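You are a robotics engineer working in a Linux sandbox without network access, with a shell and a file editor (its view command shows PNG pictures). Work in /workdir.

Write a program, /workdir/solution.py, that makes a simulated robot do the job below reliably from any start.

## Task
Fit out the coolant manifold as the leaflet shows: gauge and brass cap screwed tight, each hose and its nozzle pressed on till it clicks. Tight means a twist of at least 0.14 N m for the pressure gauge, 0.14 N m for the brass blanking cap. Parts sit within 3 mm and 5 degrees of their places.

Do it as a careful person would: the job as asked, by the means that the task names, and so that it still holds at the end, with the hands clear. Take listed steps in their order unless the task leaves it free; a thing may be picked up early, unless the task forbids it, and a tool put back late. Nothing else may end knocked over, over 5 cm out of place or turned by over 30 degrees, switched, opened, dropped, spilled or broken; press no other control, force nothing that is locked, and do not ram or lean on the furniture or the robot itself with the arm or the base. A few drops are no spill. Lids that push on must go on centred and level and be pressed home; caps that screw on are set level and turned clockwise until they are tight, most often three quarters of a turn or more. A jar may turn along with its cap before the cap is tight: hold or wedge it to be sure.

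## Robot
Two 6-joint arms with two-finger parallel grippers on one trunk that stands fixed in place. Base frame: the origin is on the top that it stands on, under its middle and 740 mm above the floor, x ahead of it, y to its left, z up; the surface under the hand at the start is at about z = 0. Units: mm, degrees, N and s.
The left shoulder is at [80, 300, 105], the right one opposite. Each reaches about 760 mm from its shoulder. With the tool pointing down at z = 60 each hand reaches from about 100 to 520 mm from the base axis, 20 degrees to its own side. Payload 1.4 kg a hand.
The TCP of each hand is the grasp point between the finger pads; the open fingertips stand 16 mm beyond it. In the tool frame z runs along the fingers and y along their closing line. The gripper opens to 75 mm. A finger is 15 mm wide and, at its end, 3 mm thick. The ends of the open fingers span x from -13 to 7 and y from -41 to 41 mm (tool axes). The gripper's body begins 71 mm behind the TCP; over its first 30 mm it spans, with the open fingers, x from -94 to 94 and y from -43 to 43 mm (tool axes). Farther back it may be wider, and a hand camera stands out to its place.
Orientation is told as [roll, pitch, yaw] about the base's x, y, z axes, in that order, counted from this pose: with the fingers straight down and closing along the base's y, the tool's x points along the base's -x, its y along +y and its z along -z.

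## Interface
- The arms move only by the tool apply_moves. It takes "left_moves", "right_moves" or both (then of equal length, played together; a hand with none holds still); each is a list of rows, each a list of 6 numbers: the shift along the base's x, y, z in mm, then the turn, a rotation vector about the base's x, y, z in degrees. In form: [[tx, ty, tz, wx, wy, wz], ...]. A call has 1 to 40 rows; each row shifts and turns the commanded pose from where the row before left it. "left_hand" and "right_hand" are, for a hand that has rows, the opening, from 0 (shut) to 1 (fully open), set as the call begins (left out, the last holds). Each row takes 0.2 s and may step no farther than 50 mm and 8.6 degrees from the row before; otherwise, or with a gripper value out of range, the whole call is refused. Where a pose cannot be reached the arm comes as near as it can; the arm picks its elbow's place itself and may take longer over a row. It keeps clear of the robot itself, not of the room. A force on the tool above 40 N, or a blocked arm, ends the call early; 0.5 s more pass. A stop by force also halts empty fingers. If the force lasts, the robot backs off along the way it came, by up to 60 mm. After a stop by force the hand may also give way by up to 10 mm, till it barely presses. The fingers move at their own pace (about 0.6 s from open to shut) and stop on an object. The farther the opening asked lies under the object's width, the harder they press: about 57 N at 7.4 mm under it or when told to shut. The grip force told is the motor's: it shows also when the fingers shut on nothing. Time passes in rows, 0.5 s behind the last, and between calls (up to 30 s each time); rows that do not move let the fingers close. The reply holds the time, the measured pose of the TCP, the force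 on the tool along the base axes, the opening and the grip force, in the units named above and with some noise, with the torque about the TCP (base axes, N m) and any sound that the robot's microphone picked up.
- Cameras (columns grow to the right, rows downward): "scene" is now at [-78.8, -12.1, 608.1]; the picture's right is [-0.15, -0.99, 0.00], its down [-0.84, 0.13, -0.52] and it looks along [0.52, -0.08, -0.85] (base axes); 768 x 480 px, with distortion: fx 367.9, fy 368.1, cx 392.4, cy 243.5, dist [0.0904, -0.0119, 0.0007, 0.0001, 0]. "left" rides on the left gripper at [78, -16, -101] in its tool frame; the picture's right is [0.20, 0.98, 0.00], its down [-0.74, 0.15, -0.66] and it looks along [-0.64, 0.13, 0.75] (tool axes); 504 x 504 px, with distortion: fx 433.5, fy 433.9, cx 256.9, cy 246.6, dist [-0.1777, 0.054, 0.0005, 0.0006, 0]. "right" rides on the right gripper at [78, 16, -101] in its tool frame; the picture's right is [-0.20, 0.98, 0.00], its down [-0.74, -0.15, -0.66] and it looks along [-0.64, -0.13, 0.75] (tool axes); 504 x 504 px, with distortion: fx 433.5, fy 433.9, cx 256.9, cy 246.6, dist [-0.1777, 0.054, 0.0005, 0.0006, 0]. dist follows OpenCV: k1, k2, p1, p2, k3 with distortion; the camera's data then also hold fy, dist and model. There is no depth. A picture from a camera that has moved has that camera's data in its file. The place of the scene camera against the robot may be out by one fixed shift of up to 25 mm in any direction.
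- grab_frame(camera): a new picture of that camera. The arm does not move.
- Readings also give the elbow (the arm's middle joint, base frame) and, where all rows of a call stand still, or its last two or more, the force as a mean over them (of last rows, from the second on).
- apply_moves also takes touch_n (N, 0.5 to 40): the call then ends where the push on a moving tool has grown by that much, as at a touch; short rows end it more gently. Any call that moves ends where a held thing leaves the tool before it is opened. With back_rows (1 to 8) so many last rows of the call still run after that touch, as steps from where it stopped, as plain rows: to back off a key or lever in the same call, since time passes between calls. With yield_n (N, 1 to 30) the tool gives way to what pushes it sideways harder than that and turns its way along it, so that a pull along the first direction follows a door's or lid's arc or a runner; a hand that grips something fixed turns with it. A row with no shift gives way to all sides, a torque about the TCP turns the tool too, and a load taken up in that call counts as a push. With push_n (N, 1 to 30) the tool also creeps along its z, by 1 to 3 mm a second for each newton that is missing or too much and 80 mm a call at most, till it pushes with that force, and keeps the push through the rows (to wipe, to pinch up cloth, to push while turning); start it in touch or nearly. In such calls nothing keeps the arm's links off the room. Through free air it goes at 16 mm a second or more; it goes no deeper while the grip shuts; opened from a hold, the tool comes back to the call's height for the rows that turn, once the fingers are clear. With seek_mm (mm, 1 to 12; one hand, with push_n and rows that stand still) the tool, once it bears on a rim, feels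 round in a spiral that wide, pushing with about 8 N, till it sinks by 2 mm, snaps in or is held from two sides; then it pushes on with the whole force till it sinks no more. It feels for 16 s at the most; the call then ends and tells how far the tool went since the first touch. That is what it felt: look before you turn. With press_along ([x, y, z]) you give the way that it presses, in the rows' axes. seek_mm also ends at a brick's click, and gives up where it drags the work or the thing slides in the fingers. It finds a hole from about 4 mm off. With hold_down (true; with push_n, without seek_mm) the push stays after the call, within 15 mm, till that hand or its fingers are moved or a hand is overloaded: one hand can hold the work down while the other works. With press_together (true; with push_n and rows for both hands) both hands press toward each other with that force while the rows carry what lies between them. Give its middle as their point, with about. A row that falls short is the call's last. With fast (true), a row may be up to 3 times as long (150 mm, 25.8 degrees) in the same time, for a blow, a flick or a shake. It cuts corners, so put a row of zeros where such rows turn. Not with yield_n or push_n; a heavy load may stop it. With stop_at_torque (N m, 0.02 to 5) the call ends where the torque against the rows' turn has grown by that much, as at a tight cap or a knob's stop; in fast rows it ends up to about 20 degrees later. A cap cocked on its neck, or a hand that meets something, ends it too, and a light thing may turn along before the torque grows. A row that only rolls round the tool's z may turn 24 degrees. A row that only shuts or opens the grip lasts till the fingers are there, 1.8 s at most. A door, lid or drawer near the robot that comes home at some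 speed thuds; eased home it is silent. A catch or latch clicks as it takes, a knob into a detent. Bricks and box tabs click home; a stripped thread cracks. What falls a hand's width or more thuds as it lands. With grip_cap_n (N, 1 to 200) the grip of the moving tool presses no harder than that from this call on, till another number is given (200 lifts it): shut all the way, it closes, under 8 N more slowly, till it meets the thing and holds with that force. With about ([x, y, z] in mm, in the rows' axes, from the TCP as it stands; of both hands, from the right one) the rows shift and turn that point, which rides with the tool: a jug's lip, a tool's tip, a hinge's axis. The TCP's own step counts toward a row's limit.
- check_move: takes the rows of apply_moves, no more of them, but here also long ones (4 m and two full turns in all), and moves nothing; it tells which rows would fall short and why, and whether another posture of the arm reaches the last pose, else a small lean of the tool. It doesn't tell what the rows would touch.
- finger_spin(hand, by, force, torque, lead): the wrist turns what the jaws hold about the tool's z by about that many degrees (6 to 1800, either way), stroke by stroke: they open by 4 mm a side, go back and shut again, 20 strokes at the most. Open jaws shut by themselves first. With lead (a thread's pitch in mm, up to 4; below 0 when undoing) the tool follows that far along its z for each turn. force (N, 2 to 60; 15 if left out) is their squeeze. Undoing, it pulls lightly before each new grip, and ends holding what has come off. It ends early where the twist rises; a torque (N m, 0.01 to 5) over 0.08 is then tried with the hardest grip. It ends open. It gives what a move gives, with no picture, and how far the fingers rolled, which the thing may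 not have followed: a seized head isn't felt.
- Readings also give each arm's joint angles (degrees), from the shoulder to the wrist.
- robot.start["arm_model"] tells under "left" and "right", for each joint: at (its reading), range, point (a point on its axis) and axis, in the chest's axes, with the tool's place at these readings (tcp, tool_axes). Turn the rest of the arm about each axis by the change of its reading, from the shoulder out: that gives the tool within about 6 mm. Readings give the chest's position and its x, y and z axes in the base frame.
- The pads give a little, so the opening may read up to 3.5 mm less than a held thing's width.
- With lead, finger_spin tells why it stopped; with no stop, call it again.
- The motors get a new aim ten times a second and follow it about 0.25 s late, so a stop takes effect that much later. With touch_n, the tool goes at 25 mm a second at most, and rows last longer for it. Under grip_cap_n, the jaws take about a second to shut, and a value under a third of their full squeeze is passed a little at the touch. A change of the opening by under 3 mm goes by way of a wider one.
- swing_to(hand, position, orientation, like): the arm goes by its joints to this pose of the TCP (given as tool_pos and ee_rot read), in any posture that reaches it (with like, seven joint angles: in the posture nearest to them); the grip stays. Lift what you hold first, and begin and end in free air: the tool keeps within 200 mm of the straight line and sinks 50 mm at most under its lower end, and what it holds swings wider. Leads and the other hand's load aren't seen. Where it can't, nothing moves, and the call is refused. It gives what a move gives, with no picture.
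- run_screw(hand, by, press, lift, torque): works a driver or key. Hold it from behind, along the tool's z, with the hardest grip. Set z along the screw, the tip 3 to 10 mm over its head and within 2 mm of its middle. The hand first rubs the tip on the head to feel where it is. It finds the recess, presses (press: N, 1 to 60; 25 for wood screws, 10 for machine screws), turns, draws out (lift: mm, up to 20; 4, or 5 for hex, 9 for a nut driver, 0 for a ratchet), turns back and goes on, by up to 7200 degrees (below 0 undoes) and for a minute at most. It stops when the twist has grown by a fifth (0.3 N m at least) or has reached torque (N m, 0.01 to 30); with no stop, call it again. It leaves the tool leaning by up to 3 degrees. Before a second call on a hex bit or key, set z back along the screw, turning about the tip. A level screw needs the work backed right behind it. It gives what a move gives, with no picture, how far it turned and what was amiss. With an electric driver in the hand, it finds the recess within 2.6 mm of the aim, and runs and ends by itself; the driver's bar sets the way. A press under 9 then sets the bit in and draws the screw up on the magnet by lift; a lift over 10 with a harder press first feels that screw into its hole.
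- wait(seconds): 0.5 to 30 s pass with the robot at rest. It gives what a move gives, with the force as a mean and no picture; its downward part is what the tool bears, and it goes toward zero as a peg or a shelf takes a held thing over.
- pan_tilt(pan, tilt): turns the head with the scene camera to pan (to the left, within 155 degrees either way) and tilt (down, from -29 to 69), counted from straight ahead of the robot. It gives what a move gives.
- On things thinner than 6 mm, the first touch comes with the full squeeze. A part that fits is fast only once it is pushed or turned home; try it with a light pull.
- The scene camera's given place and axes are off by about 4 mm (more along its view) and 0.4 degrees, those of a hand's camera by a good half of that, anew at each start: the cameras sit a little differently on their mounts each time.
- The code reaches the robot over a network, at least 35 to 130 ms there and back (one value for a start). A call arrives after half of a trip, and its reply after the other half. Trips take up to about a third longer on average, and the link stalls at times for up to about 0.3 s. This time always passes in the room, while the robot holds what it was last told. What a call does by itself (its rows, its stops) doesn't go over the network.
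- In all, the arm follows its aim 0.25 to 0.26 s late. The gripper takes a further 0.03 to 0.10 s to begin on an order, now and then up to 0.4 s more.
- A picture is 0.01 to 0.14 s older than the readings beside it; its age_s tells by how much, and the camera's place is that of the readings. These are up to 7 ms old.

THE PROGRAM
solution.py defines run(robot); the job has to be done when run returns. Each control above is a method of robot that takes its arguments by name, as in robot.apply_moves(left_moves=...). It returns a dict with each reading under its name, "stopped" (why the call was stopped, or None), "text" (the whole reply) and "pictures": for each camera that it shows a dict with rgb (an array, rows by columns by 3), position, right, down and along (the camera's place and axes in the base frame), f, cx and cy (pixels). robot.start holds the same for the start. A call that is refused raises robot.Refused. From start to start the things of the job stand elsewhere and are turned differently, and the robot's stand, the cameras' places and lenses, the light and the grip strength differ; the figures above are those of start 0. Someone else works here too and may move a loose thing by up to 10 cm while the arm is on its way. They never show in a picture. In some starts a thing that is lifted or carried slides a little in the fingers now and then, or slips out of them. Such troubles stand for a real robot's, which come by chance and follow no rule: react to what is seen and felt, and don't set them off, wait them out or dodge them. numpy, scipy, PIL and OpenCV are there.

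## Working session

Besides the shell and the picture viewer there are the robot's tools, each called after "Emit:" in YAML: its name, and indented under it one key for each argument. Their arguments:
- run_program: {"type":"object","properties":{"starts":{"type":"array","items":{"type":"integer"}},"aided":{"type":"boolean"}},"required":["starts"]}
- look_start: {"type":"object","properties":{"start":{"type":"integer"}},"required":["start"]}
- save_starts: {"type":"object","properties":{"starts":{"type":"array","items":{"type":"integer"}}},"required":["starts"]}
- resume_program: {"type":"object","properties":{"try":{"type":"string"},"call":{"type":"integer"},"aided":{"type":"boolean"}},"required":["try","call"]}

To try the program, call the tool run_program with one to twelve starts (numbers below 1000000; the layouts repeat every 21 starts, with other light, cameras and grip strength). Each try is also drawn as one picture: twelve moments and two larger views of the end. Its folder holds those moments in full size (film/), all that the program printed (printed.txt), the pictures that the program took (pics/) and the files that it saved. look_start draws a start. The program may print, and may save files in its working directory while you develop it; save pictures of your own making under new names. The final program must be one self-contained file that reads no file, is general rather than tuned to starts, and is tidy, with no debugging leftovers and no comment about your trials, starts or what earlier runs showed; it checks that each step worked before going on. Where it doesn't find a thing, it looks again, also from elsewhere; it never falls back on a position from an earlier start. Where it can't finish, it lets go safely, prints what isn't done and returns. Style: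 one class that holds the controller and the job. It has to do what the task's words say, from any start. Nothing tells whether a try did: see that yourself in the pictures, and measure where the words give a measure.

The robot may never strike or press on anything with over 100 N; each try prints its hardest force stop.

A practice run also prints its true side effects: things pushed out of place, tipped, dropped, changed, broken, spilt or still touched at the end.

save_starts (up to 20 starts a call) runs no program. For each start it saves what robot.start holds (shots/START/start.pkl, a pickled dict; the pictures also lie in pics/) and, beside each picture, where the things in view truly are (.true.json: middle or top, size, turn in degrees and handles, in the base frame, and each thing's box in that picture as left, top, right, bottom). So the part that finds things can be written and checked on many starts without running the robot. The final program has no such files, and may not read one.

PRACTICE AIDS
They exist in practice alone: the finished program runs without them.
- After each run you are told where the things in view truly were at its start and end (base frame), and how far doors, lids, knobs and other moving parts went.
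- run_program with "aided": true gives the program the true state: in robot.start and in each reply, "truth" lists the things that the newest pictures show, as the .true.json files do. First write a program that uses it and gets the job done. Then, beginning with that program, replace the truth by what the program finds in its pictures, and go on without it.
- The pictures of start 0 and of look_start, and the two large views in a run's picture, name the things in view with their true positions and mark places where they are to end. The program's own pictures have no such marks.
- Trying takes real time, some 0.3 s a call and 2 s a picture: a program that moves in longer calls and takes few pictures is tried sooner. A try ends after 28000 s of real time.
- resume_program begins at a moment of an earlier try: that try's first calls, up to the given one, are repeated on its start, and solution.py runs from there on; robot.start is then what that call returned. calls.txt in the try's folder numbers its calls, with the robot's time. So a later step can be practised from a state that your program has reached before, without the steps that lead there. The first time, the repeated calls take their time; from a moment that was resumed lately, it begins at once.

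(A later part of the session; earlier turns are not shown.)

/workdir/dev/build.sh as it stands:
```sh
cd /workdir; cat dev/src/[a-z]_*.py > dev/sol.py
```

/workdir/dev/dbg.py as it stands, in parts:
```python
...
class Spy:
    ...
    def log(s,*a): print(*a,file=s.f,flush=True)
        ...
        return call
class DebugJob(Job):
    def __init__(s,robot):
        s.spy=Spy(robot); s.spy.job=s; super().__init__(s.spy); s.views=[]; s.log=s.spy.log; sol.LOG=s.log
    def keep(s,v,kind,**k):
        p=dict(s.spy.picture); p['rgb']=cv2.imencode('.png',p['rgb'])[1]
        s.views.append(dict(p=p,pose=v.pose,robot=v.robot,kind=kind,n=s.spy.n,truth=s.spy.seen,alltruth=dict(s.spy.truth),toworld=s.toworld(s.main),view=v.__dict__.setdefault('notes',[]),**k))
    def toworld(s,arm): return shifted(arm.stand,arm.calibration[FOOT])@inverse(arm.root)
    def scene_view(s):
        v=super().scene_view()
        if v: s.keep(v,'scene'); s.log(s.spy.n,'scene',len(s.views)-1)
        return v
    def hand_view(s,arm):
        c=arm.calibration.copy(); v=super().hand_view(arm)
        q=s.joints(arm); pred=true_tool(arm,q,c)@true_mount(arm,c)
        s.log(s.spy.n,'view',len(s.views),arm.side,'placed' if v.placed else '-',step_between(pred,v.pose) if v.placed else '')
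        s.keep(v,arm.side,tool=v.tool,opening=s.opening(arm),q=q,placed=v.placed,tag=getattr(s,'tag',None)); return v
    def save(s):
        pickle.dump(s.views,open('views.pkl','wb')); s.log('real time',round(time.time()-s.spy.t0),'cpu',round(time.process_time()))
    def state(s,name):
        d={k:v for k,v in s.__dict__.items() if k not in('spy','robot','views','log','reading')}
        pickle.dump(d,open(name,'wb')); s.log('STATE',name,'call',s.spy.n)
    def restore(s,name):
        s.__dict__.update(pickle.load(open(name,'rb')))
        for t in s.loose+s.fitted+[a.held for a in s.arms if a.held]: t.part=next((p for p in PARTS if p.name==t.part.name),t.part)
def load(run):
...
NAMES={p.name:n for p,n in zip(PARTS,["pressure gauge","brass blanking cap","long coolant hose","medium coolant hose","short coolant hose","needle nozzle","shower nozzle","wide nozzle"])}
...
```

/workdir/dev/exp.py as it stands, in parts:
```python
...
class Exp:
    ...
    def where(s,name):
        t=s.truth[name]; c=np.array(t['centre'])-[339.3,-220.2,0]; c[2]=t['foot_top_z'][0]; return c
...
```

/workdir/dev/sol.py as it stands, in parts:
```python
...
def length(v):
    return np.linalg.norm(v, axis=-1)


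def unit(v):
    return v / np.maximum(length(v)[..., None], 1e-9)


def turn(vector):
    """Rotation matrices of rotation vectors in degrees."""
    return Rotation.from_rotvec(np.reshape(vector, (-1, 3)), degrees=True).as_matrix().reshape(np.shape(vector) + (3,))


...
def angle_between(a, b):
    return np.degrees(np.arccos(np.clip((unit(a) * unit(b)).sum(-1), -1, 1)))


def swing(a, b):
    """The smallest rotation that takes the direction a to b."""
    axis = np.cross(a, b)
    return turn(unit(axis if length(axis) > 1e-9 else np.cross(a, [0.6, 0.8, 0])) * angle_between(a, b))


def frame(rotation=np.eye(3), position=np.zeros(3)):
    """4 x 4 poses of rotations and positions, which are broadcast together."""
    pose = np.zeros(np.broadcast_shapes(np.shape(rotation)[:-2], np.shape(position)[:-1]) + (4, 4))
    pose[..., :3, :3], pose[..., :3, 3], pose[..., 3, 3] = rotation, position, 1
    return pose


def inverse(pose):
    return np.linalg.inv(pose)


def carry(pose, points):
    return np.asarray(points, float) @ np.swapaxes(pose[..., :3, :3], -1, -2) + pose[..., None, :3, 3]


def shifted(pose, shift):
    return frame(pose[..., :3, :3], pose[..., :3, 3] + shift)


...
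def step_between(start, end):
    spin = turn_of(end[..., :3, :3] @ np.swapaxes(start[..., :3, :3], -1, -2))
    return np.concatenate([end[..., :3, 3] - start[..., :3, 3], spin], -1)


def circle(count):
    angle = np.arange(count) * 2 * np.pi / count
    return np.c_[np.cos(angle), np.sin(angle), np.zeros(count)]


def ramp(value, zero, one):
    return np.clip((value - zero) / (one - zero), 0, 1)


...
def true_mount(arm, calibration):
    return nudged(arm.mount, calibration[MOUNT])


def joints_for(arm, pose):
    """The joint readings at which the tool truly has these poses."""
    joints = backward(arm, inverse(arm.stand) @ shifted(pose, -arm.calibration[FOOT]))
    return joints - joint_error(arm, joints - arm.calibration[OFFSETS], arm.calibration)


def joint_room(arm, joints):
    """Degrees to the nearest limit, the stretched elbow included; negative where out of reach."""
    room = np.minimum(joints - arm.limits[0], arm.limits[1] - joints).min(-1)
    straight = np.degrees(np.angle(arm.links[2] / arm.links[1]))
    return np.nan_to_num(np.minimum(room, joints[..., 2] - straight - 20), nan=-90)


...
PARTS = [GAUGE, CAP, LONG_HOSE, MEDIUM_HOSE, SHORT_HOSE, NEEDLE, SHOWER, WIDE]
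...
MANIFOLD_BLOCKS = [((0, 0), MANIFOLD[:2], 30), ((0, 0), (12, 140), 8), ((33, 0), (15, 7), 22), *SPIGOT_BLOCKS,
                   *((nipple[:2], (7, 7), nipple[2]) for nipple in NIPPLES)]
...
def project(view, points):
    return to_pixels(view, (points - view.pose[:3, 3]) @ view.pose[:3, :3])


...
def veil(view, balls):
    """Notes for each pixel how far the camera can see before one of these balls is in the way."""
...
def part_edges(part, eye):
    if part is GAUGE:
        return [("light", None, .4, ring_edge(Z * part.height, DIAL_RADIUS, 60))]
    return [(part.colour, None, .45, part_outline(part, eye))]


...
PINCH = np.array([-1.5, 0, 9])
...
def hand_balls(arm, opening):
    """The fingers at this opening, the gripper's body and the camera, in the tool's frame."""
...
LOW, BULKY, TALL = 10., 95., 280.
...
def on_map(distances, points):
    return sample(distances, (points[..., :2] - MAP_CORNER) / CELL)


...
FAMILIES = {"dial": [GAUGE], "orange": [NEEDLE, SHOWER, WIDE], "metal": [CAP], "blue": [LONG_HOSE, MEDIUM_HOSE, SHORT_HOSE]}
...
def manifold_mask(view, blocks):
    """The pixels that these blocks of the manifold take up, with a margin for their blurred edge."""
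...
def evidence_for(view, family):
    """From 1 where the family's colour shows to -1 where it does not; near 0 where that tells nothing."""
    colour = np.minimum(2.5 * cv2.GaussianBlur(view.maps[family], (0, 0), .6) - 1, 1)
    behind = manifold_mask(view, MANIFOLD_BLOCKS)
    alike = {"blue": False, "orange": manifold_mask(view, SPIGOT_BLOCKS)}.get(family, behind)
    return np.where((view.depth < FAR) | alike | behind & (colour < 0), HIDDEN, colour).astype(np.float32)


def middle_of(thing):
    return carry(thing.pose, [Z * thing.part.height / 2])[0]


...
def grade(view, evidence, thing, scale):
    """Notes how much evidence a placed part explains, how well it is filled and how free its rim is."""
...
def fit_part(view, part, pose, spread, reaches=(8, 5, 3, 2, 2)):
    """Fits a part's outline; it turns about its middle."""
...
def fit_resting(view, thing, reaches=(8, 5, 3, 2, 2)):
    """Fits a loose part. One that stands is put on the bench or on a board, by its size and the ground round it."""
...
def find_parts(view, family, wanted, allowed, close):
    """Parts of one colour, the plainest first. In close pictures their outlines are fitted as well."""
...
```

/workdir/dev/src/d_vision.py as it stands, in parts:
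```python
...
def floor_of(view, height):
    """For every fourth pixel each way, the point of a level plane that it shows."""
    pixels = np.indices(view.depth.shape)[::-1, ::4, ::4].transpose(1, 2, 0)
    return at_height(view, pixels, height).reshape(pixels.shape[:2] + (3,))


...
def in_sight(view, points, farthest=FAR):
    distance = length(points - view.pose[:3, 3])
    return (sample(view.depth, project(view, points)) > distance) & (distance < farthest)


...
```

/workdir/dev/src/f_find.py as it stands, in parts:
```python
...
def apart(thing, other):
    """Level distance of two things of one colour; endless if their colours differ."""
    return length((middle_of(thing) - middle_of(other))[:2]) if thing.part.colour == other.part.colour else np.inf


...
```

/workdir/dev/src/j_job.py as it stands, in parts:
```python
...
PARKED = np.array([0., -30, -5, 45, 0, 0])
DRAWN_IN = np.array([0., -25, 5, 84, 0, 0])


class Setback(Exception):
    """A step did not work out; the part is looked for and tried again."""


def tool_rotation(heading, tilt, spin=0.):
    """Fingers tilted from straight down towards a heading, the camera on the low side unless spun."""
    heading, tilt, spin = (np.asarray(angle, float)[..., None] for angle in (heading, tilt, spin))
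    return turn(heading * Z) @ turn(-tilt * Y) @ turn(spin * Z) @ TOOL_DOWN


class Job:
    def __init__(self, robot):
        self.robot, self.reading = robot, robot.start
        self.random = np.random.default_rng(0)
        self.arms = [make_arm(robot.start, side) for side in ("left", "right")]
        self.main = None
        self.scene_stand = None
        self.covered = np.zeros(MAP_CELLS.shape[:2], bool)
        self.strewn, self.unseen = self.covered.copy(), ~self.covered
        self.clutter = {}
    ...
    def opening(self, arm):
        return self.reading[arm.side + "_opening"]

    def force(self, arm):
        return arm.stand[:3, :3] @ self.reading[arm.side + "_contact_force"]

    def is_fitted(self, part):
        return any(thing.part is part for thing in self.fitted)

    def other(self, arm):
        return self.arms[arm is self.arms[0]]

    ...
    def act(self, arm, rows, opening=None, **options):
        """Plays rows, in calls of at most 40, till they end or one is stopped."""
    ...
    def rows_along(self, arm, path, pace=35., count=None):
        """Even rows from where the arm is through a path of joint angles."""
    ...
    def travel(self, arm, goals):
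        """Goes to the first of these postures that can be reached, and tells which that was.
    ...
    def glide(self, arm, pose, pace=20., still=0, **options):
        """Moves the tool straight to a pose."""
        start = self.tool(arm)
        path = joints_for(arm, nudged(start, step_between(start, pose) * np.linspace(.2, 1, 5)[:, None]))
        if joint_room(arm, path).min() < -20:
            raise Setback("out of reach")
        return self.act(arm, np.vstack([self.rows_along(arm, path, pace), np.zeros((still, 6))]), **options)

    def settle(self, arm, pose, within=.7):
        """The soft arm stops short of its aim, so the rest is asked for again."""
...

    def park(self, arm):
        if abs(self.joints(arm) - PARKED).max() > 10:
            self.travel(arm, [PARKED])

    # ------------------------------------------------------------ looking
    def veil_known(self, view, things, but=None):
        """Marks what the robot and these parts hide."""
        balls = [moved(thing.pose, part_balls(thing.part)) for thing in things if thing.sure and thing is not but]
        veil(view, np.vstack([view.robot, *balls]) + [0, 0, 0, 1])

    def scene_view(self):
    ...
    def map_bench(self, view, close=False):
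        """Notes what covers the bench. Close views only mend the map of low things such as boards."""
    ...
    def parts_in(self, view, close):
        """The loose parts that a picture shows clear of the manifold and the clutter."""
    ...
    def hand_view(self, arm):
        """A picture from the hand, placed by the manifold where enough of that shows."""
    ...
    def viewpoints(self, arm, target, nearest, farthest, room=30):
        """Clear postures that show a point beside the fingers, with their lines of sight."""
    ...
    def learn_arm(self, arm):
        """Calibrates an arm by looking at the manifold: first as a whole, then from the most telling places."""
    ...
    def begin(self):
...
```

```bash
cd /workdir; cat > dev/src/k_job.py <<'E'

    # ------------------------------------------------------------ keeping track of the loose parts

    def known(self, part):
        return next((thing for thing in self.loose if thing.sure and thing.part is part), None)

    def forget(self, *things):
        self.loose = [thing for thing in self.loose if not any(thing is gone for gone in things)]

    def note(self, found):
        """Takes in what a picture showed. A colour whose parts are all known leaves no room for guesses."""
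        for new in sorted(found, key=lambda thing: -thing.score):
            rival = self.known(new.part)
            if new.sure and rival and apart(new, rival) > 25:
                min(new, rival, key=lambda thing: thing.score).sure = False
            near = [old for old in self.loose
                    if apart(new, old) < (15 if old.sure and new.sure and old is not rival else 25)]
            if all(new.sure and (old is rival or not old.sure or old.score < new.score) for old in near):
                new.looks = max([new.looks] + [old.looks for old in near], key=len)
                self.forget(*near)
                self.loose.append(new)
        for parts in FAMILIES.values():
            if all(self.known(part) or self.is_fitted(part) for part in parts):
                self.forget(*(old for old in self.loose if not old.sure and old.part.colour == parts[0].colour))

    def survey(self, heading=0):
        """Looks over the bench from the head. A part that is not where it was is no longer sure."""
        self.park(self.other(self.main))
        self.park(self.main, heading)
        view = self.scene_view()
        self.map_bench(view)
        found = self.parts_in(view, False)
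        view.depth[manifold_mask(view, MANIFOLD_BLOCKS)] = 0
        for thing in self.loose:
            thing.looks = thing.looks * (not thing.sure)
            if thing.sure and in_sight(view, middle_of(thing) + 15 * circle(4)).all():
                thing.sure = any(apart(thing, new) < 30 for new in found)
        self.note(found)

    def look_at(self, point, earlier=()):
        """Takes a close look at a point, past the things round it and from a side not tried before."""
        for arm in (self.main, self.other(self.main)):
            joints, sight = self.viewpoints(arm, point, 180, 260)
            if len(joints):
                break
        else:
            raise Setback("no hand can look there")
        self.park(self.other(arm))
        if not arm.sights:
            self.learn_arm(arm)
            return self.look_at(point, earlier)
        side = unit(sight * [1, 1, 0])
        cost = 6 * abs(unit(sight)[:, 2] + .72) + length(joints - self.joints(arm)) / 150
        cost += sum(3 * ramp(angle_between(side, before), 70, 0) for before in earlier)
        blockers = [middle_of(thing) for thing in self.loose + self.fitted] + [[0, y, 0] for y in range(-120, 121, 40)]
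        for offset in (np.array(blockers) - point) * [1, 1, 0]:
            cost += 2 * ramp(length(np.cross(side, offset)), 35, 15) * (20 < length(offset) < 85)
        order = np.argsort(cost)
        side = side[order[self.travel(arm, joints[order])]]
        view = self.hand_view(arm)
        self.map_bench(view, True)
        view.side, view.found = side, self.parts_in(view, True)
        return view

    def inspect(self, thing):
        """Looks at a thing closely; it is forgotten if nothing like it shows there."""
        earlier, thing.looks = thing.looks, thing.looks + [Z]
        view = self.look_at(middle_of(thing), earlier)
        alike = [new for new in view.found if apart(new, thing) < 45]
        if alike or in_sight(view, middle_of(thing)[None]).all():
            self.forget(thing)
        for new in alike:
            new.looks = earlier + [view.side]
        self.note(view.found)

    def hiding_places(self):
        """Where a part may be that the head does not see: by the arm's foot, behind the manifold, anywhere."""
        by_foot = sorted(self.main.stand[:3, 3] * [1, 1, 0] + 110 * circle(5), key=length)
        rest = [(x, y, 0) for x in (-80, 160, -200) for y in (-100, 100, -240, 240)]
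        return np.array([*by_foot[:3], *((50, y, 0) for y in (-140, 0, 140)), *by_foot[3:], *rest]) + 15 * Z

    def locate(self, part):
        """Finds a part, and has a fresh close look at it and at whatever is only guessed at nearby."""
        self.survey()
        headings, places = [50, -50], list(self.hiding_places())
        for _ in range(50):
            thing = self.known(part)
            if thing:
                ends = np.array([middle_of(thing), part.seat])[:, :2]
                doubts = [other for other in self.loose if not other.looks and (
                    other is thing or not other.sure and length(ends - middle_of(other)[:2]).min() < 110)]
                if not doubts:
                    return thing
            else:
                doubts = [guess for guess in self.loose
                          if not guess.sure and guess.part.colour == part.colour and len(guess.looks) < 3]
            with suppress(Setback):
                if doubts:
                    self.inspect(min(doubts, key=lambda it: (len(it.looks), it.part is not part, -it.match)))
                elif headings:
                    self.survey(headings.pop())
                elif places:
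                    self.note(self.look_at(places.pop(0)).found)
                else:
                    break
        raise Setback("it is not to be found")

    # ------------------------------------------------------------ choosing how to take and to put

    def strain(self, arm, poses, opening):
        """What each series of tool poses costs in closeness to things and to the joints' ends; endless if barred."""
        joints = joints_for(arm, poses)
        room = joint_room(arm, joints).min(-1)
        cost = np.full(room.shape, np.inf)
        usable = (room > 3) & (abs(np.diff(joints, axis=-2)) < 60).all((-1, -2))
        if usable.any():
            hand = hand_balls(arm, opening) * [1, 1, 1, 1.15]
            gaps = self.gaps(arm, joints[usable], hand).min(-2)
            cost[usable] = (12 * ramp(gaps[:, 0], 5, -5) ** 2 + 3 * ramp(gaps[:, 1], 5, 0) ** 2
                            + 12 * (ramp(gaps[:, 2:], 16, 0) ** 3).sum(-1) + 3 * ramp(room[usable], 20, 0) ** 2
                            + np.where(gaps[:, 1:].min(-1) > .5, 0, np.inf))
        return cost

    def takings(self, arm, thing, leans):
        """Grips on a part that this arm can get to, the best few of each lean, with their costs."""
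        part = thing.part
        heading, lean, height, short = self.random.uniform([-180, leans[0], part.hold[0], -4],
                                                           [180, leans[1], part.hold[1], 4], (5000, 4)).T
        short = np.maximum(short, 0)
        grips = frame(tool_rotation(heading, lean), np.outer(height, Z)) @ frame(position=-PINCH - np.outer(short, Z))
        tools = thing.pose @ grips
        likely = np.flatnonzero((tools[:, 2, 2] < -.45) & (abs(tools[:, 2, 1]) < .17)
                                & (joint_room(arm, joints_for(arm, tools)) > 3))[:500]
        grips, lean = grips[likely], lean[likely]
        cost = self.strain(arm, way_in(part, thing.pose, grips), opening_for(part)) + .3 * short[likely]
        cost += ((lean - 28 * (not part.threaded)) / 22) ** 2 + 5 * abs(tools[likely, 2, 1])
        order = np.argsort(cost)[:np.isfinite(cost).sum()]
        kind = np.round(lean[order] / 12)
        best = order[np.tril(kind[:, None] == kind).sum(1) <= (5 if np.ptp(leans) else 12)]
        return grips[best], cost[best]

    def puttings(self, arm, part, grips, place):
        """The cost of standing the part at a place, for each grip and each way of turning it there."""
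        poses = frame(turn(np.outer(TURNS, Z)), place)
        return self.strain(arm, way_in(part, poses, grips[:, None]), opening_for(part))

    def stroke(self, arm, part, grip):
        """The longest clear clockwise turn of the hand over the part's nipple, as its first and last angle."""
        free = self.puttings(arm, part, grip[None], part.seat)[0] < 9
        runs = np.array([np.cumprod(np.roll(free, -i)).sum() for i in range(len(free))])
        last = TURNS[runs.argmax()]
        return last + (runs.max() - 1) * (TURNS[1] - TURNS[0]), last

    def free_spots(self, thing):
        """Bare spots of the bench where the main arm works well, the nearest to the thing first."""
        spots = self.random.uniform([-300, -350, 0], [200, 350, 0], (1500, 3))
        reach = length((spots - self.main.stand[:3, 3])[:, :2])
        room = np.min([on_map(self.clutter[LOW], spots), on_map(self.clutter[BULKY], spots) - 60,
                       on_map(self.clutter[TALL], spots) - 90, length(np.maximum(abs(spots) - [50, 145, 0], 0)),
                       *(length((spots - middle_of(other))[:, :2]) - 25 for other in self.loose)], 0)
        cost = 300 * ramp(room, 70, 30) + 3 * np.maximum(abs(reach - 260) - 80, 0) + length(spots - middle_of(thing)) / 3
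        return spots[np.argsort(cost + 1e4 * (room < 25))[:40:8]]

    def plan(self, thing):
        """The arm, its grips in order of merit, and a spot where the part must first be stood up; or None."""
        part, arms = thing.part, (self.main, self.other(self.main))
        if thing.pose[2, 2] > .99 or not part.threaded:
            for arm in arms[:1]:
                grips, cost = self.takings(arm, thing, (0, 0) if part.threaded else (-50, 66))
                if part.threaded and len(grips) and np.subtract(*self.stroke(arm, part, grips[0])) < 40:
                    raise Setback("there is no room to turn it")
                if not part.threaded and len(grips):
                    cost = cost + self.puttings(arm, part, grips, part.seat).min(1)
                if cost.min(initial=np.inf) < 40:
                    return arm, grips[np.argsort(cost)[:np.isfinite(cost).sum()]], None
        for arm in arms:
            grips, cost = self.takings(arm, thing, (-50, 66))
            for spot in self.free_spots(thing) if len(grips) else ():
                total = cost + self.puttings(arm, part, grips, spot).min(1)
                if total.min() < 40:
                    return arm, grips[np.argsort(total)[:np.isfinite(total).sum()]], spot
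        raise Setback("no hand can get at it")

    # ------------------------------------------------------------ handling

    def sight_again(self, arm, thing, near):
        """Looks at the part ahead of the fingers, and gives its pose as the arm's readings have it."""
        view = self.hand_view(arm)
        self.veil_known(view, self.fitted + self.loose, thing)
        family = next(name for name, parts in FAMILIES.items() if parts[0].colour == thing.part.colour)
        again = Bag(**vars(thing))
        fit_resting(view, again, (14, 9, 6, 4, 3, 2))
        grade(view, evidence_for(view, family), again, 1)
        if again.share + again.match < 1.3 and not near:
            allowed = length(floor_of(view, middle_of(thing)[2]) - middle_of(thing)) < 45
            found = find_parts(view, family, [thing.part], allowed, True)
            again = max([again] + found, key=lambda it: it.share + it.match)
        if again.share + again.match < 1.05:
            raise Setback("it is not where it was")
        axis = again.pose[:3, 2]
        if axis @ thing.pose[:3, 2] < .85:
            raise Setback("it lies otherwise than it seemed")
        thing.pose = frame(swing(thing.pose[:3, 2], axis) @ thing.pose[:3, :3], again.pose[:3, 3])
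        return inverse(view.drift) @ thing.pose

    def pick(self, arm, thing, grips):
        part = thing.part
        self.park(self.other(arm))
        self.act(arm, STILL[:1], opening_for(part))
        grip = grips[self.travel(arm, joints_for(arm, way_in(part, thing.pose, grips)[:, :4]))]
        for near, back in enumerate((16, 0)):
            goal = self.sight_again(arm, thing, near) @ grip @ frame(position=-back * Z)
            if self.glide(arm, goal, 8, touch_n=9) and length((self.tool(arm) - goal)[:3, 3]) > 5:
                raise Setback("the fingers met something")
            self.settle(arm, goal, 1)
        self.act(arm, STILL[:1], 0)
        if not -5 < self.opening(arm) - width_at(part, grip) < 2.5:
            raise Setback("the fingers did not close on it")
        self.forget(thing)
        arm.held = Bag(part=part, pose=inverse(grip), width=self.opening(arm))
        self.glide(arm, shifted(self.tool(arm), LIFT * Z), 8, 2)
        self.check_hold(arm, self.hand_view(arm))

    def check_hold(self, arm, view):
        """Sees how the part sits between the fingers, in which it may have slid or turned."""
        held, part = arm.held, arm.held.part
        if self.opening(arm) < 3:
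            arm.held = None
            raise Setback("it slipped out of the fingers")
        own = Bag(**{**vars(view), "pose": true_mount(arm, arm.calibration), "depth": view.depth.copy()})
        veil(own, hand_balls(arm, self.opening(arm)))
        fit = fit_part(own, part, held.pose, (3, 1, 3, .7, 1.5 if part.threaded else 4, .7), (12, 8, 5, 3, 2, 2))
        held.pose = fit.pose

    def bring(self, arm, place, order):
        """Carries the held part over a place, turned the first of these ways that can be reached."""
        poses = frame(turn(np.outer(order, Z)), place)
        grip = inverse(arm.held.pose)
        above = joints_for(arm, np.stack([shifted(poses, LIFT * Z), poses], 1) @ grip)
        return order[self.travel(arm, above)]

    def line_up(self, arm, gap):
        """Brings the held part upright to this gap above what it goes on, by eye."""
        part = arm.held.part
        for attempt in range(4):
            view = self.hand_view(arm)
            self.check_hold(arm, view)
            seat = part.seat
            if part.base:
                base = next(thing for thing in self.fitted if thing.part is part.base)
                self.veil_known(view, self.fitted, base)
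                fit = fit_part(view, base.part, base.pose, (2, 2, 1, .7, .7, .7))
                if fit.share > .6:
                    seat = carry(fit.pose, [part.seat - base.part.seat])[0]
            now = view.tool @ arm.held.pose
            wanted = frame(swing(now[:3, 2], Z) @ now[:3, :3], seat + (OVERLAP + gap) * Z)
            if length(step_between(now, wanted) * [1, 1, .4, .5, .5, .5]) < 1.1:
                break
            goal = inverse(view.drift) @ wanted @ inverse(arm.held.pose)
            self.glide(arm, goal, 8)
            self.settle(arm, goal)
        return seat - (view.drift @ self.tool(arm) - self.tool(arm))[:3, 3]

    def foot(self, arm):
        return (self.tool(arm) @ arm.held.pose)[:3, 3]

    def let_go(self, arm):
        """Takes the strain off the part, opens, and draws the fingers back the way they point."""
        part, grip = arm.held.part, inverse(arm.held.pose)
        for _ in range(4):
            if length(self.force(arm)) < 3.5:
                break
            self.act(arm, np.vstack([np.r_[.6 * np.array(self.reading[arm.side + "_contact_force"]), 0, 0, 0], STILL[:2]]))
        self.act(arm, STILL[:1], opening_for(part))
        arm.held = None
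        self.glide(arm, self.tool(arm) @ frame(position=-standoff(part, grip) * Z), 8, 2)

    def set_down(self, arm, spot):
        part = arm.held.part
        cost = self.puttings(arm, part, inverse(arm.held.pose)[None], spot)[0]
        angle = self.bring(arm, spot, TURNS[np.argsort(cost)[:np.isfinite(cost).sum()]])
        self.check_hold(arm, self.hand_view(arm))
        goal = frame(turn(angle * Z), spot + 5 * Z) @ inverse(arm.held.pose)
        self.glide(arm, goal, 8, touch_n=8)
        self.settle(arm, goal, 1.5)
        self.act(arm, STILL[:8], push_n=3, press_along=DOWN)
        pose = frame(position=self.foot(arm) * [1, 1, 0])
        self.loose.append(Bag(part=part, pose=pose, upright=True, sure=True, looks=[], score=1.5, match=.75))
        self.let_go(arm)

    def press_on(self, arm):
        part = arm.held.part
        cost = self.puttings(arm, part, inverse(arm.held.pose)[None], part.seat)[0]
        self.bring(arm, part.seat, TURNS[np.argsort(cost)[:np.isfinite(cost).sum()]])
        for attempt in range(4):
            seat = self.line_up(arm, 3)
            self.act(arm, STILL[:15], push_n=12 + 2 * attempt, press_along=DOWN, **({"seek_mm": 4} if attempt > 1 else {}))
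            if "snap" in self.reading["text"]:
                return
            self.glide(arm, shifted(self.tool(arm), 18 * Z), 8, 2)
        raise Setback("it does not click")

    def twist(self, arm, goal, angle, **options):
        """Turns the tool clockwise about the upright through the held part's seat, and sinks with the thread."""
        part = arm.held.part
        angles = np.linspace(0, angle, 2 + int(abs(angle) / 15))[1:]
        about = frame(position=part.seat)
        poses = about @ frame(turn(np.outer(-angles, Z)), np.outer(-angles * PITCH / 360, Z)) @ inverse(about) @ goal
        joints = joints_for(arm, np.concatenate([goal[None], poses]))
        return self.act(arm, self.rows_along(arm, joints[1:] - joints[0] + self.joints(arm)), **options)

    def screw_on(self, arm):
        part = arm.held.part
        first, last = self.stroke(arm, part, inverse(arm.held.pose))
        first = min(first, last + 170)
        self.bring(arm, part.seat, np.arange(first, last + 30, -10))
        for attempt in range(4):
            seat = self.line_up(arm, 2)
            self.act(arm, STILL[:12], push_n=5, press_along=DOWN, **({"seek_mm": 4} if attempt > 1 else {}))
            if self.foot(arm)[2] < seat[2] + 6.2:
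                break
            self.glide(arm, shifted(self.tool(arm), 12 * Z), 8, 2)
        else:
            raise Setback("it does not go on its nipple")
        grip, turned, slow = inverse(arm.held.pose), 0, 0

        def angle():
            """The part's turn on its seat, as the grip gives it, near the stroke."""
            now = (self.tool(arm) @ arm.held.pose)[:2, 0]
            return (np.degrees(np.arctan2(now[1], now[0])) - last + 90) % 360 + last - 90

        while turned < 1600:
            before = angle()
            if before < last + 4:
                self.act(arm, STILL[:1], opening_for(part))
                self.twist(arm, self.tool(arm), before - first)
                height = max(4.5 - turned * PITCH / 360, 0)
                self.settle(arm, frame(turn(first * Z), seat + height * Z) @ grip, 1)
                self.act(arm, STILL[:1], 0)
                continue
            if slow:
                self.twist(arm, self.tool(arm), 3)
                self.act(arm, STILL[:2])
                torque = self.reading[arm.side + "_moment"][2]
                if torque > TIGHT:
                    return
                slow = 6 if torque > .1 else slow - 1
            else:
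                push = dict(push_n=4, press_along=DOWN) if turned < 60 else {}
                slow = 6 * bool(self.twist(arm, self.tool(arm), before - last, stop_at_torque=.14, **push))
            turned += max(before - angle(), 1)
        raise Setback("it does not get tight")

    # ------------------------------------------------------------ the whole job

    def fit(self, part):
        """Takes a part from the bench to its seat, by way of a handier spot if need be."""
        for _ in range(3):
            thing = self.locate(part)
            arm, grips, spot = self.plan(thing)
            if not arm.sights:
                self.learn_arm(arm)
                continue
            self.pick(arm, thing, grips)
            if spot is not None:
                self.set_down(arm, spot)
                continue
            (self.screw_on if part.threaded else self.press_on)(arm)
            self.let_go(arm)
            self.fitted.append(Bag(part=part, pose=frame(position=part.seat), upright=True, sure=True))
            return self.check_seat(arm, self.fitted[-1])
        raise Setback("it cannot be taken in a way that suits its seat")

    def check_seat(self, arm, thing):
        view = self.hand_view(arm)
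        self.veil_known(view, self.fitted, thing)
        fit_part(view, thing.part, thing.pose, (2, 2, 5, 3, 3, 3), (12, 8, 5, 3, 2, 2))

    def recover(self):
        """After a setback: nothing stays in the fingers, and they come clear."""
        for arm in self.arms:
            with suppress(Setback):
                if arm.held and self.opening(arm) > 3:
                    self.set_down(arm, self.free_spots(Bag(part=arm.held.part, pose=self.tool(arm)))[0])
            arm.held = None
            with suppress(Setback):
                if self.tool(arm)[2, 3] < 200:
                    self.act(arm, STILL[:1], 50)
                    self.glide(arm, self.tool(arm) @ frame(position=-40 * Z), 8, 2)

    def work(self):
        self.begin()
        self.learn_arm(self.main)
        for part in PARTS:
            for _ in range(5):
                if self.is_fitted(part) or part.base and not self.is_fitted(part.base):
                    break
                try:
                    self.fit(part)
                except Setback as trouble:
                    print(f"{part.name}: {trouble}")
                    self.recover()
        for arm in self.arms:
            self.park(arm)


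def run(robot):
    Job(robot).work()
E
python3 - <<'E'
def sub(f,a,b):
    s=open(f).read(); assert s.count(a)==1,(f,a,s.count(a)); open(f,'w').write(s.replace(a,b))
f='dev/src/j_job.py'
sub(f,'''DRAWN_IN = np.array([0., -25, 5, 84, 0, 0])
''','''DRAWN_IN = np.array([0., -25, 5, 84, 0, 0])
STILL, DOWN = np.zeros((40, 6)), [0, 0, -1]
TURNS = np.arange(0., 360, 10)
LIFT = 35.
TIGHT = .42  # N m: the 0.14 that is asked for, with room for the friction in the reading
''')
sub(f,'''class Job:
''','''def opening_for(part):
    return 2 * np.interp(np.mean(part.hold), *part.profile.T[::-1]).clip(8.4) + 18


def width_at(part, grip):
    return opening_for(part) - 18


def standoff(part, grip):
    """How far back from a grip the fingertips are well clear of the part."""
    return 32 + np.clip(part.height - grip[..., 2, 3], 0, 35) * abs(grip[..., 2, 2])


def way_in(part, pose, grip):
    """The tool's poses on its way to a grip on a part, and then with the part lifted."""
    tool, back = pose @ grip, standoff(part, grip)[..., None] * Z
    poses = [tool @ frame(position=-share * back) for share in (1, .6, .25, 0)]
    return np.stack(poses + [shifted(tool, LIFT * Z)], -3)


class Job:
''')
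sub(f,'''    def park(self, arm):
        if abs(self.joints(arm) - PARKED).max() > 10:
            self.travel(arm, [PARKED])
''','''    def park(self, arm, heading=0):
        posture = PARKED + heading * np.eye(6)[0]
        if abs(self.joints(arm) - posture).max() > 10:
            self.travel(arm, [posture])
''')
E
sh dev/build.sh
python3 - <<'E'
s=open('/workdir/dev/dbg.py').read()
s=s.replace('''    def save(s):''','''    def note(s,found):
        super().note(found); s.log('   found',' '.join(brief(t) for t in found)); s.log('   loose',' '.join(brief(t) for t in s.loose))
    def locate(s,part):
        s.log('==== LOCATE',part.name); s.state(f'st{s.spy.n}.pkl'); return super().locate(part)
    def plan(s,thing):
        t0=time.time(); r=super().plan(thing); g=r[1][0]
        s.log('PLAN',brief(thing),r[0].side,len(r[1]),'lean',angle_between(g[:3,2],-Z).round()*np.sign(-g[2,0]),'tcp',g[:3,3],'spot',r[2],'%.1fs'%(time.time()-t0)); return r
    def stroke(s,*a):
        r=super().stroke(*a); s.log('   stroke',r); return r
    def check_hold(s,arm,view):
        before=arm.held.pose; s.mode='hand'
        try: super().check_hold(arm,view)
        finally: s.mode=None
        s.log('   hold',step_between(before,arm.held.pose),'foot',(view.tool@arm.held.pose)[:3,3],'drift',(view.tool-s.tool(arm))[:3,3],s.truly(arm.held.part))
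    def truly(s,part):
        t=s.spy.truth.get(NAMES[part.name]); return ('true',t['centre'],t['tilt'],t['yaw']) if t else ''
    def sight_again(s,arm,thing,near):
        before=thing.pose; s.mode='again'
        try: r=super().sight_again(arm,thing,near)
        finally: s.mode=None
        s.log('   again',step_between(before,thing.pose),thing.pose[:3,3]); return r
    def line_up(s,*a):
        s.mode='base'; r=super().line_up(*a); s.mode=None; return r
    def check_seat(s,arm,thing):
        s.mode='seat'; s.log('SEATED',thing.part.name)
        try: return super().check_seat(arm,thing)
        finally: s.mode=None; s.log('   ',s.truly(thing.part))
    def recover(s):
        s.log('SETBACK',repr(sys.exc_info()[1])); s.state(f'st{s.spy.n}.pkl'); super().recover()
    def spy_fit(s,view,part,pose,*a,**k):
        f=FIT_PART(view,part,pose,*a,**k)
        if s.mode or s.main.held:
            eye=carry(inverse(f.pose),[view.pose[:3,3]])[0]
            view.notes.append((project(view,carry(f.pose,part_edges(part,eye)[0][3][:,:3])),f.matches[:,3:5]))
            if s.mode!='again': s.log('   fit',s.mode,part.name[:5],f.good,'%.2f'%f.share,step_between(pose,f.pose))
        return f
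    def save(s):''')
s=s.replace("s.log=s.spy.log; sol.LOG=s.log","s.log=s.spy.log; s.mode=None; sol.fit_part=s.spy_fit")
s=s.replace("class DebugJob(Job):","""FIT_PART=sol.fit_part
def brief(t):
    m=middle_of(t); return f"{t.part.name[:4].upper() if t.sure else t.part.name[:4]}{'' if t.upright else '~%d'%angle_between(t.pose[:3,2],Z)}{'^' if t.upright and t.pose[2,3]>7 else ''}({m[0]:.0f},{m[1]:.0f}|{t.score:.1f})"
class DebugJob(Job):""")
s=s.replace("t.part=next((p for p in PARTS if p.name==t.part.name),t.part)","t.part=next((p for p in PARTS if p.name==t.part.name),t.part)")
s+='''
def debug_run(robot,state=None,then=None):
    j=DebugJob(robot)
    try:
        if state: j.restore(state); j.begin=lambda:None
        (then or DebugJob.work)(j)
    except Exception: j.log(traceback.format_exc()); print(traceback.format_exc()[-600:])
    j.save()
'''
open('/workdir/dev/dbg.py','w').write(s)
E
cat > solution.py <<'E'
import sys; sys.path.insert(0,'/workdir/dev')
from dbg import *
def run(robot): debug_run(robot)
E
cd dev; python3 -c "import dbg"; python3 -m pyflakes sol.py 2>/dev/null | head
```

```text
(no output)
```

Emit:
run_program:
  starts: [0]
  aided: true

```text
start 0: the program ran to its end; ended at 691 s after 522 calls; force stops 0; side effects: none; picture: runs/022_start0/film.png
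truly, at the start (base frame, mm): pressure gauge middle [188.0, -225.0, 17.0], turned 12.0 degrees; brass blanking cap middle [420.0, -483.0, 8.0], turned -177.0 degrees; long coolant hose middle [432.0, 16.0, 63.0], turned -67.0 degrees; medium coolant hose middle [383.0, -5.0, 49.0], turned -67.0 degrees; short coolant hose middle [399.0, -161.0, 25.0], turned 22.0 degrees; needle nozzle middle [420.0, -353.0, 20.0], turned 165.0 degrees; shower nozzle middle [306.0, -199.0, 16.0], turned 20.0 degrees; wide nozzle middle [198.0, -289.0, 14.0], turned 86.0 degrees; yellow collet middle [419.0, 182.0, 23.0], turned -90.0 degrees; blue collet middle [363.0, 182.0, 23.0], turned -90.0 degrees; blue collet middle [307.0, 182.0, 23.0], turned -90.0 degrees; knurled collet nut middle [255.0, 289.0, 11.0], turned -90.0 degrees; nozzle peg board middle [340.0, -425.0, 9.0], turned -90.0 degrees; ball stylus middle [419.0, 128.0, 47.0], turned -90.0 degrees; spot drill middle [363.0, 128.0, 43.0], turned -90.0 degrees; collet block middle [335.0, 155.0, 9.0], turned -90.0 degrees
truly, at the end (base frame, mm): pressure gauge middle [340.0, -120.0, 51.0], turned 92.0 degrees; brass blanking cap middle [340.0, -320.0, 42.0], turned 162.0 degrees; long coolant hose middle [340.0, -220.0, 89.0], turned -67.0 degrees; medium coolant hose middle [340.0, -178.0, 75.0], turned -87.0 degrees; short coolant hose middle [340.0, -262.0, 61.0], turned 2.0 degrees; needle nozzle middle [339.0, -220.0, 154.0], turned -94.0 degrees; shower nozzle middle [340.0, -178.0, 122.0], turned -11.0 degrees; wide nozzle middle [340.0, -262.0, 92.0], turned -15.0 degrees; blue collet middle [307.0, 182.0, 23.0], turned -90.0 degrees; blue collet middle [363.0, 182.0, 23.0], turned -90.0 degrees;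 spot drill middle [363.0, 128.0, 43.0], turned -90.0 degrees; edge finder middle [251.0, 128.0, 45.0], turned -90.0 degrees; knurled collet nut middle [255.0, 289.0, 11.0], turned -90.0 degrees; engraving point middle [307.0, 128.0, 42.0], turned -90.0 degrees; yellow collet middle [251.0, 182.0, 23.0], turned -90.0 degrees; yellow collet middle [419.0, 182.0, 23.0], turned -90.0 degrees
```

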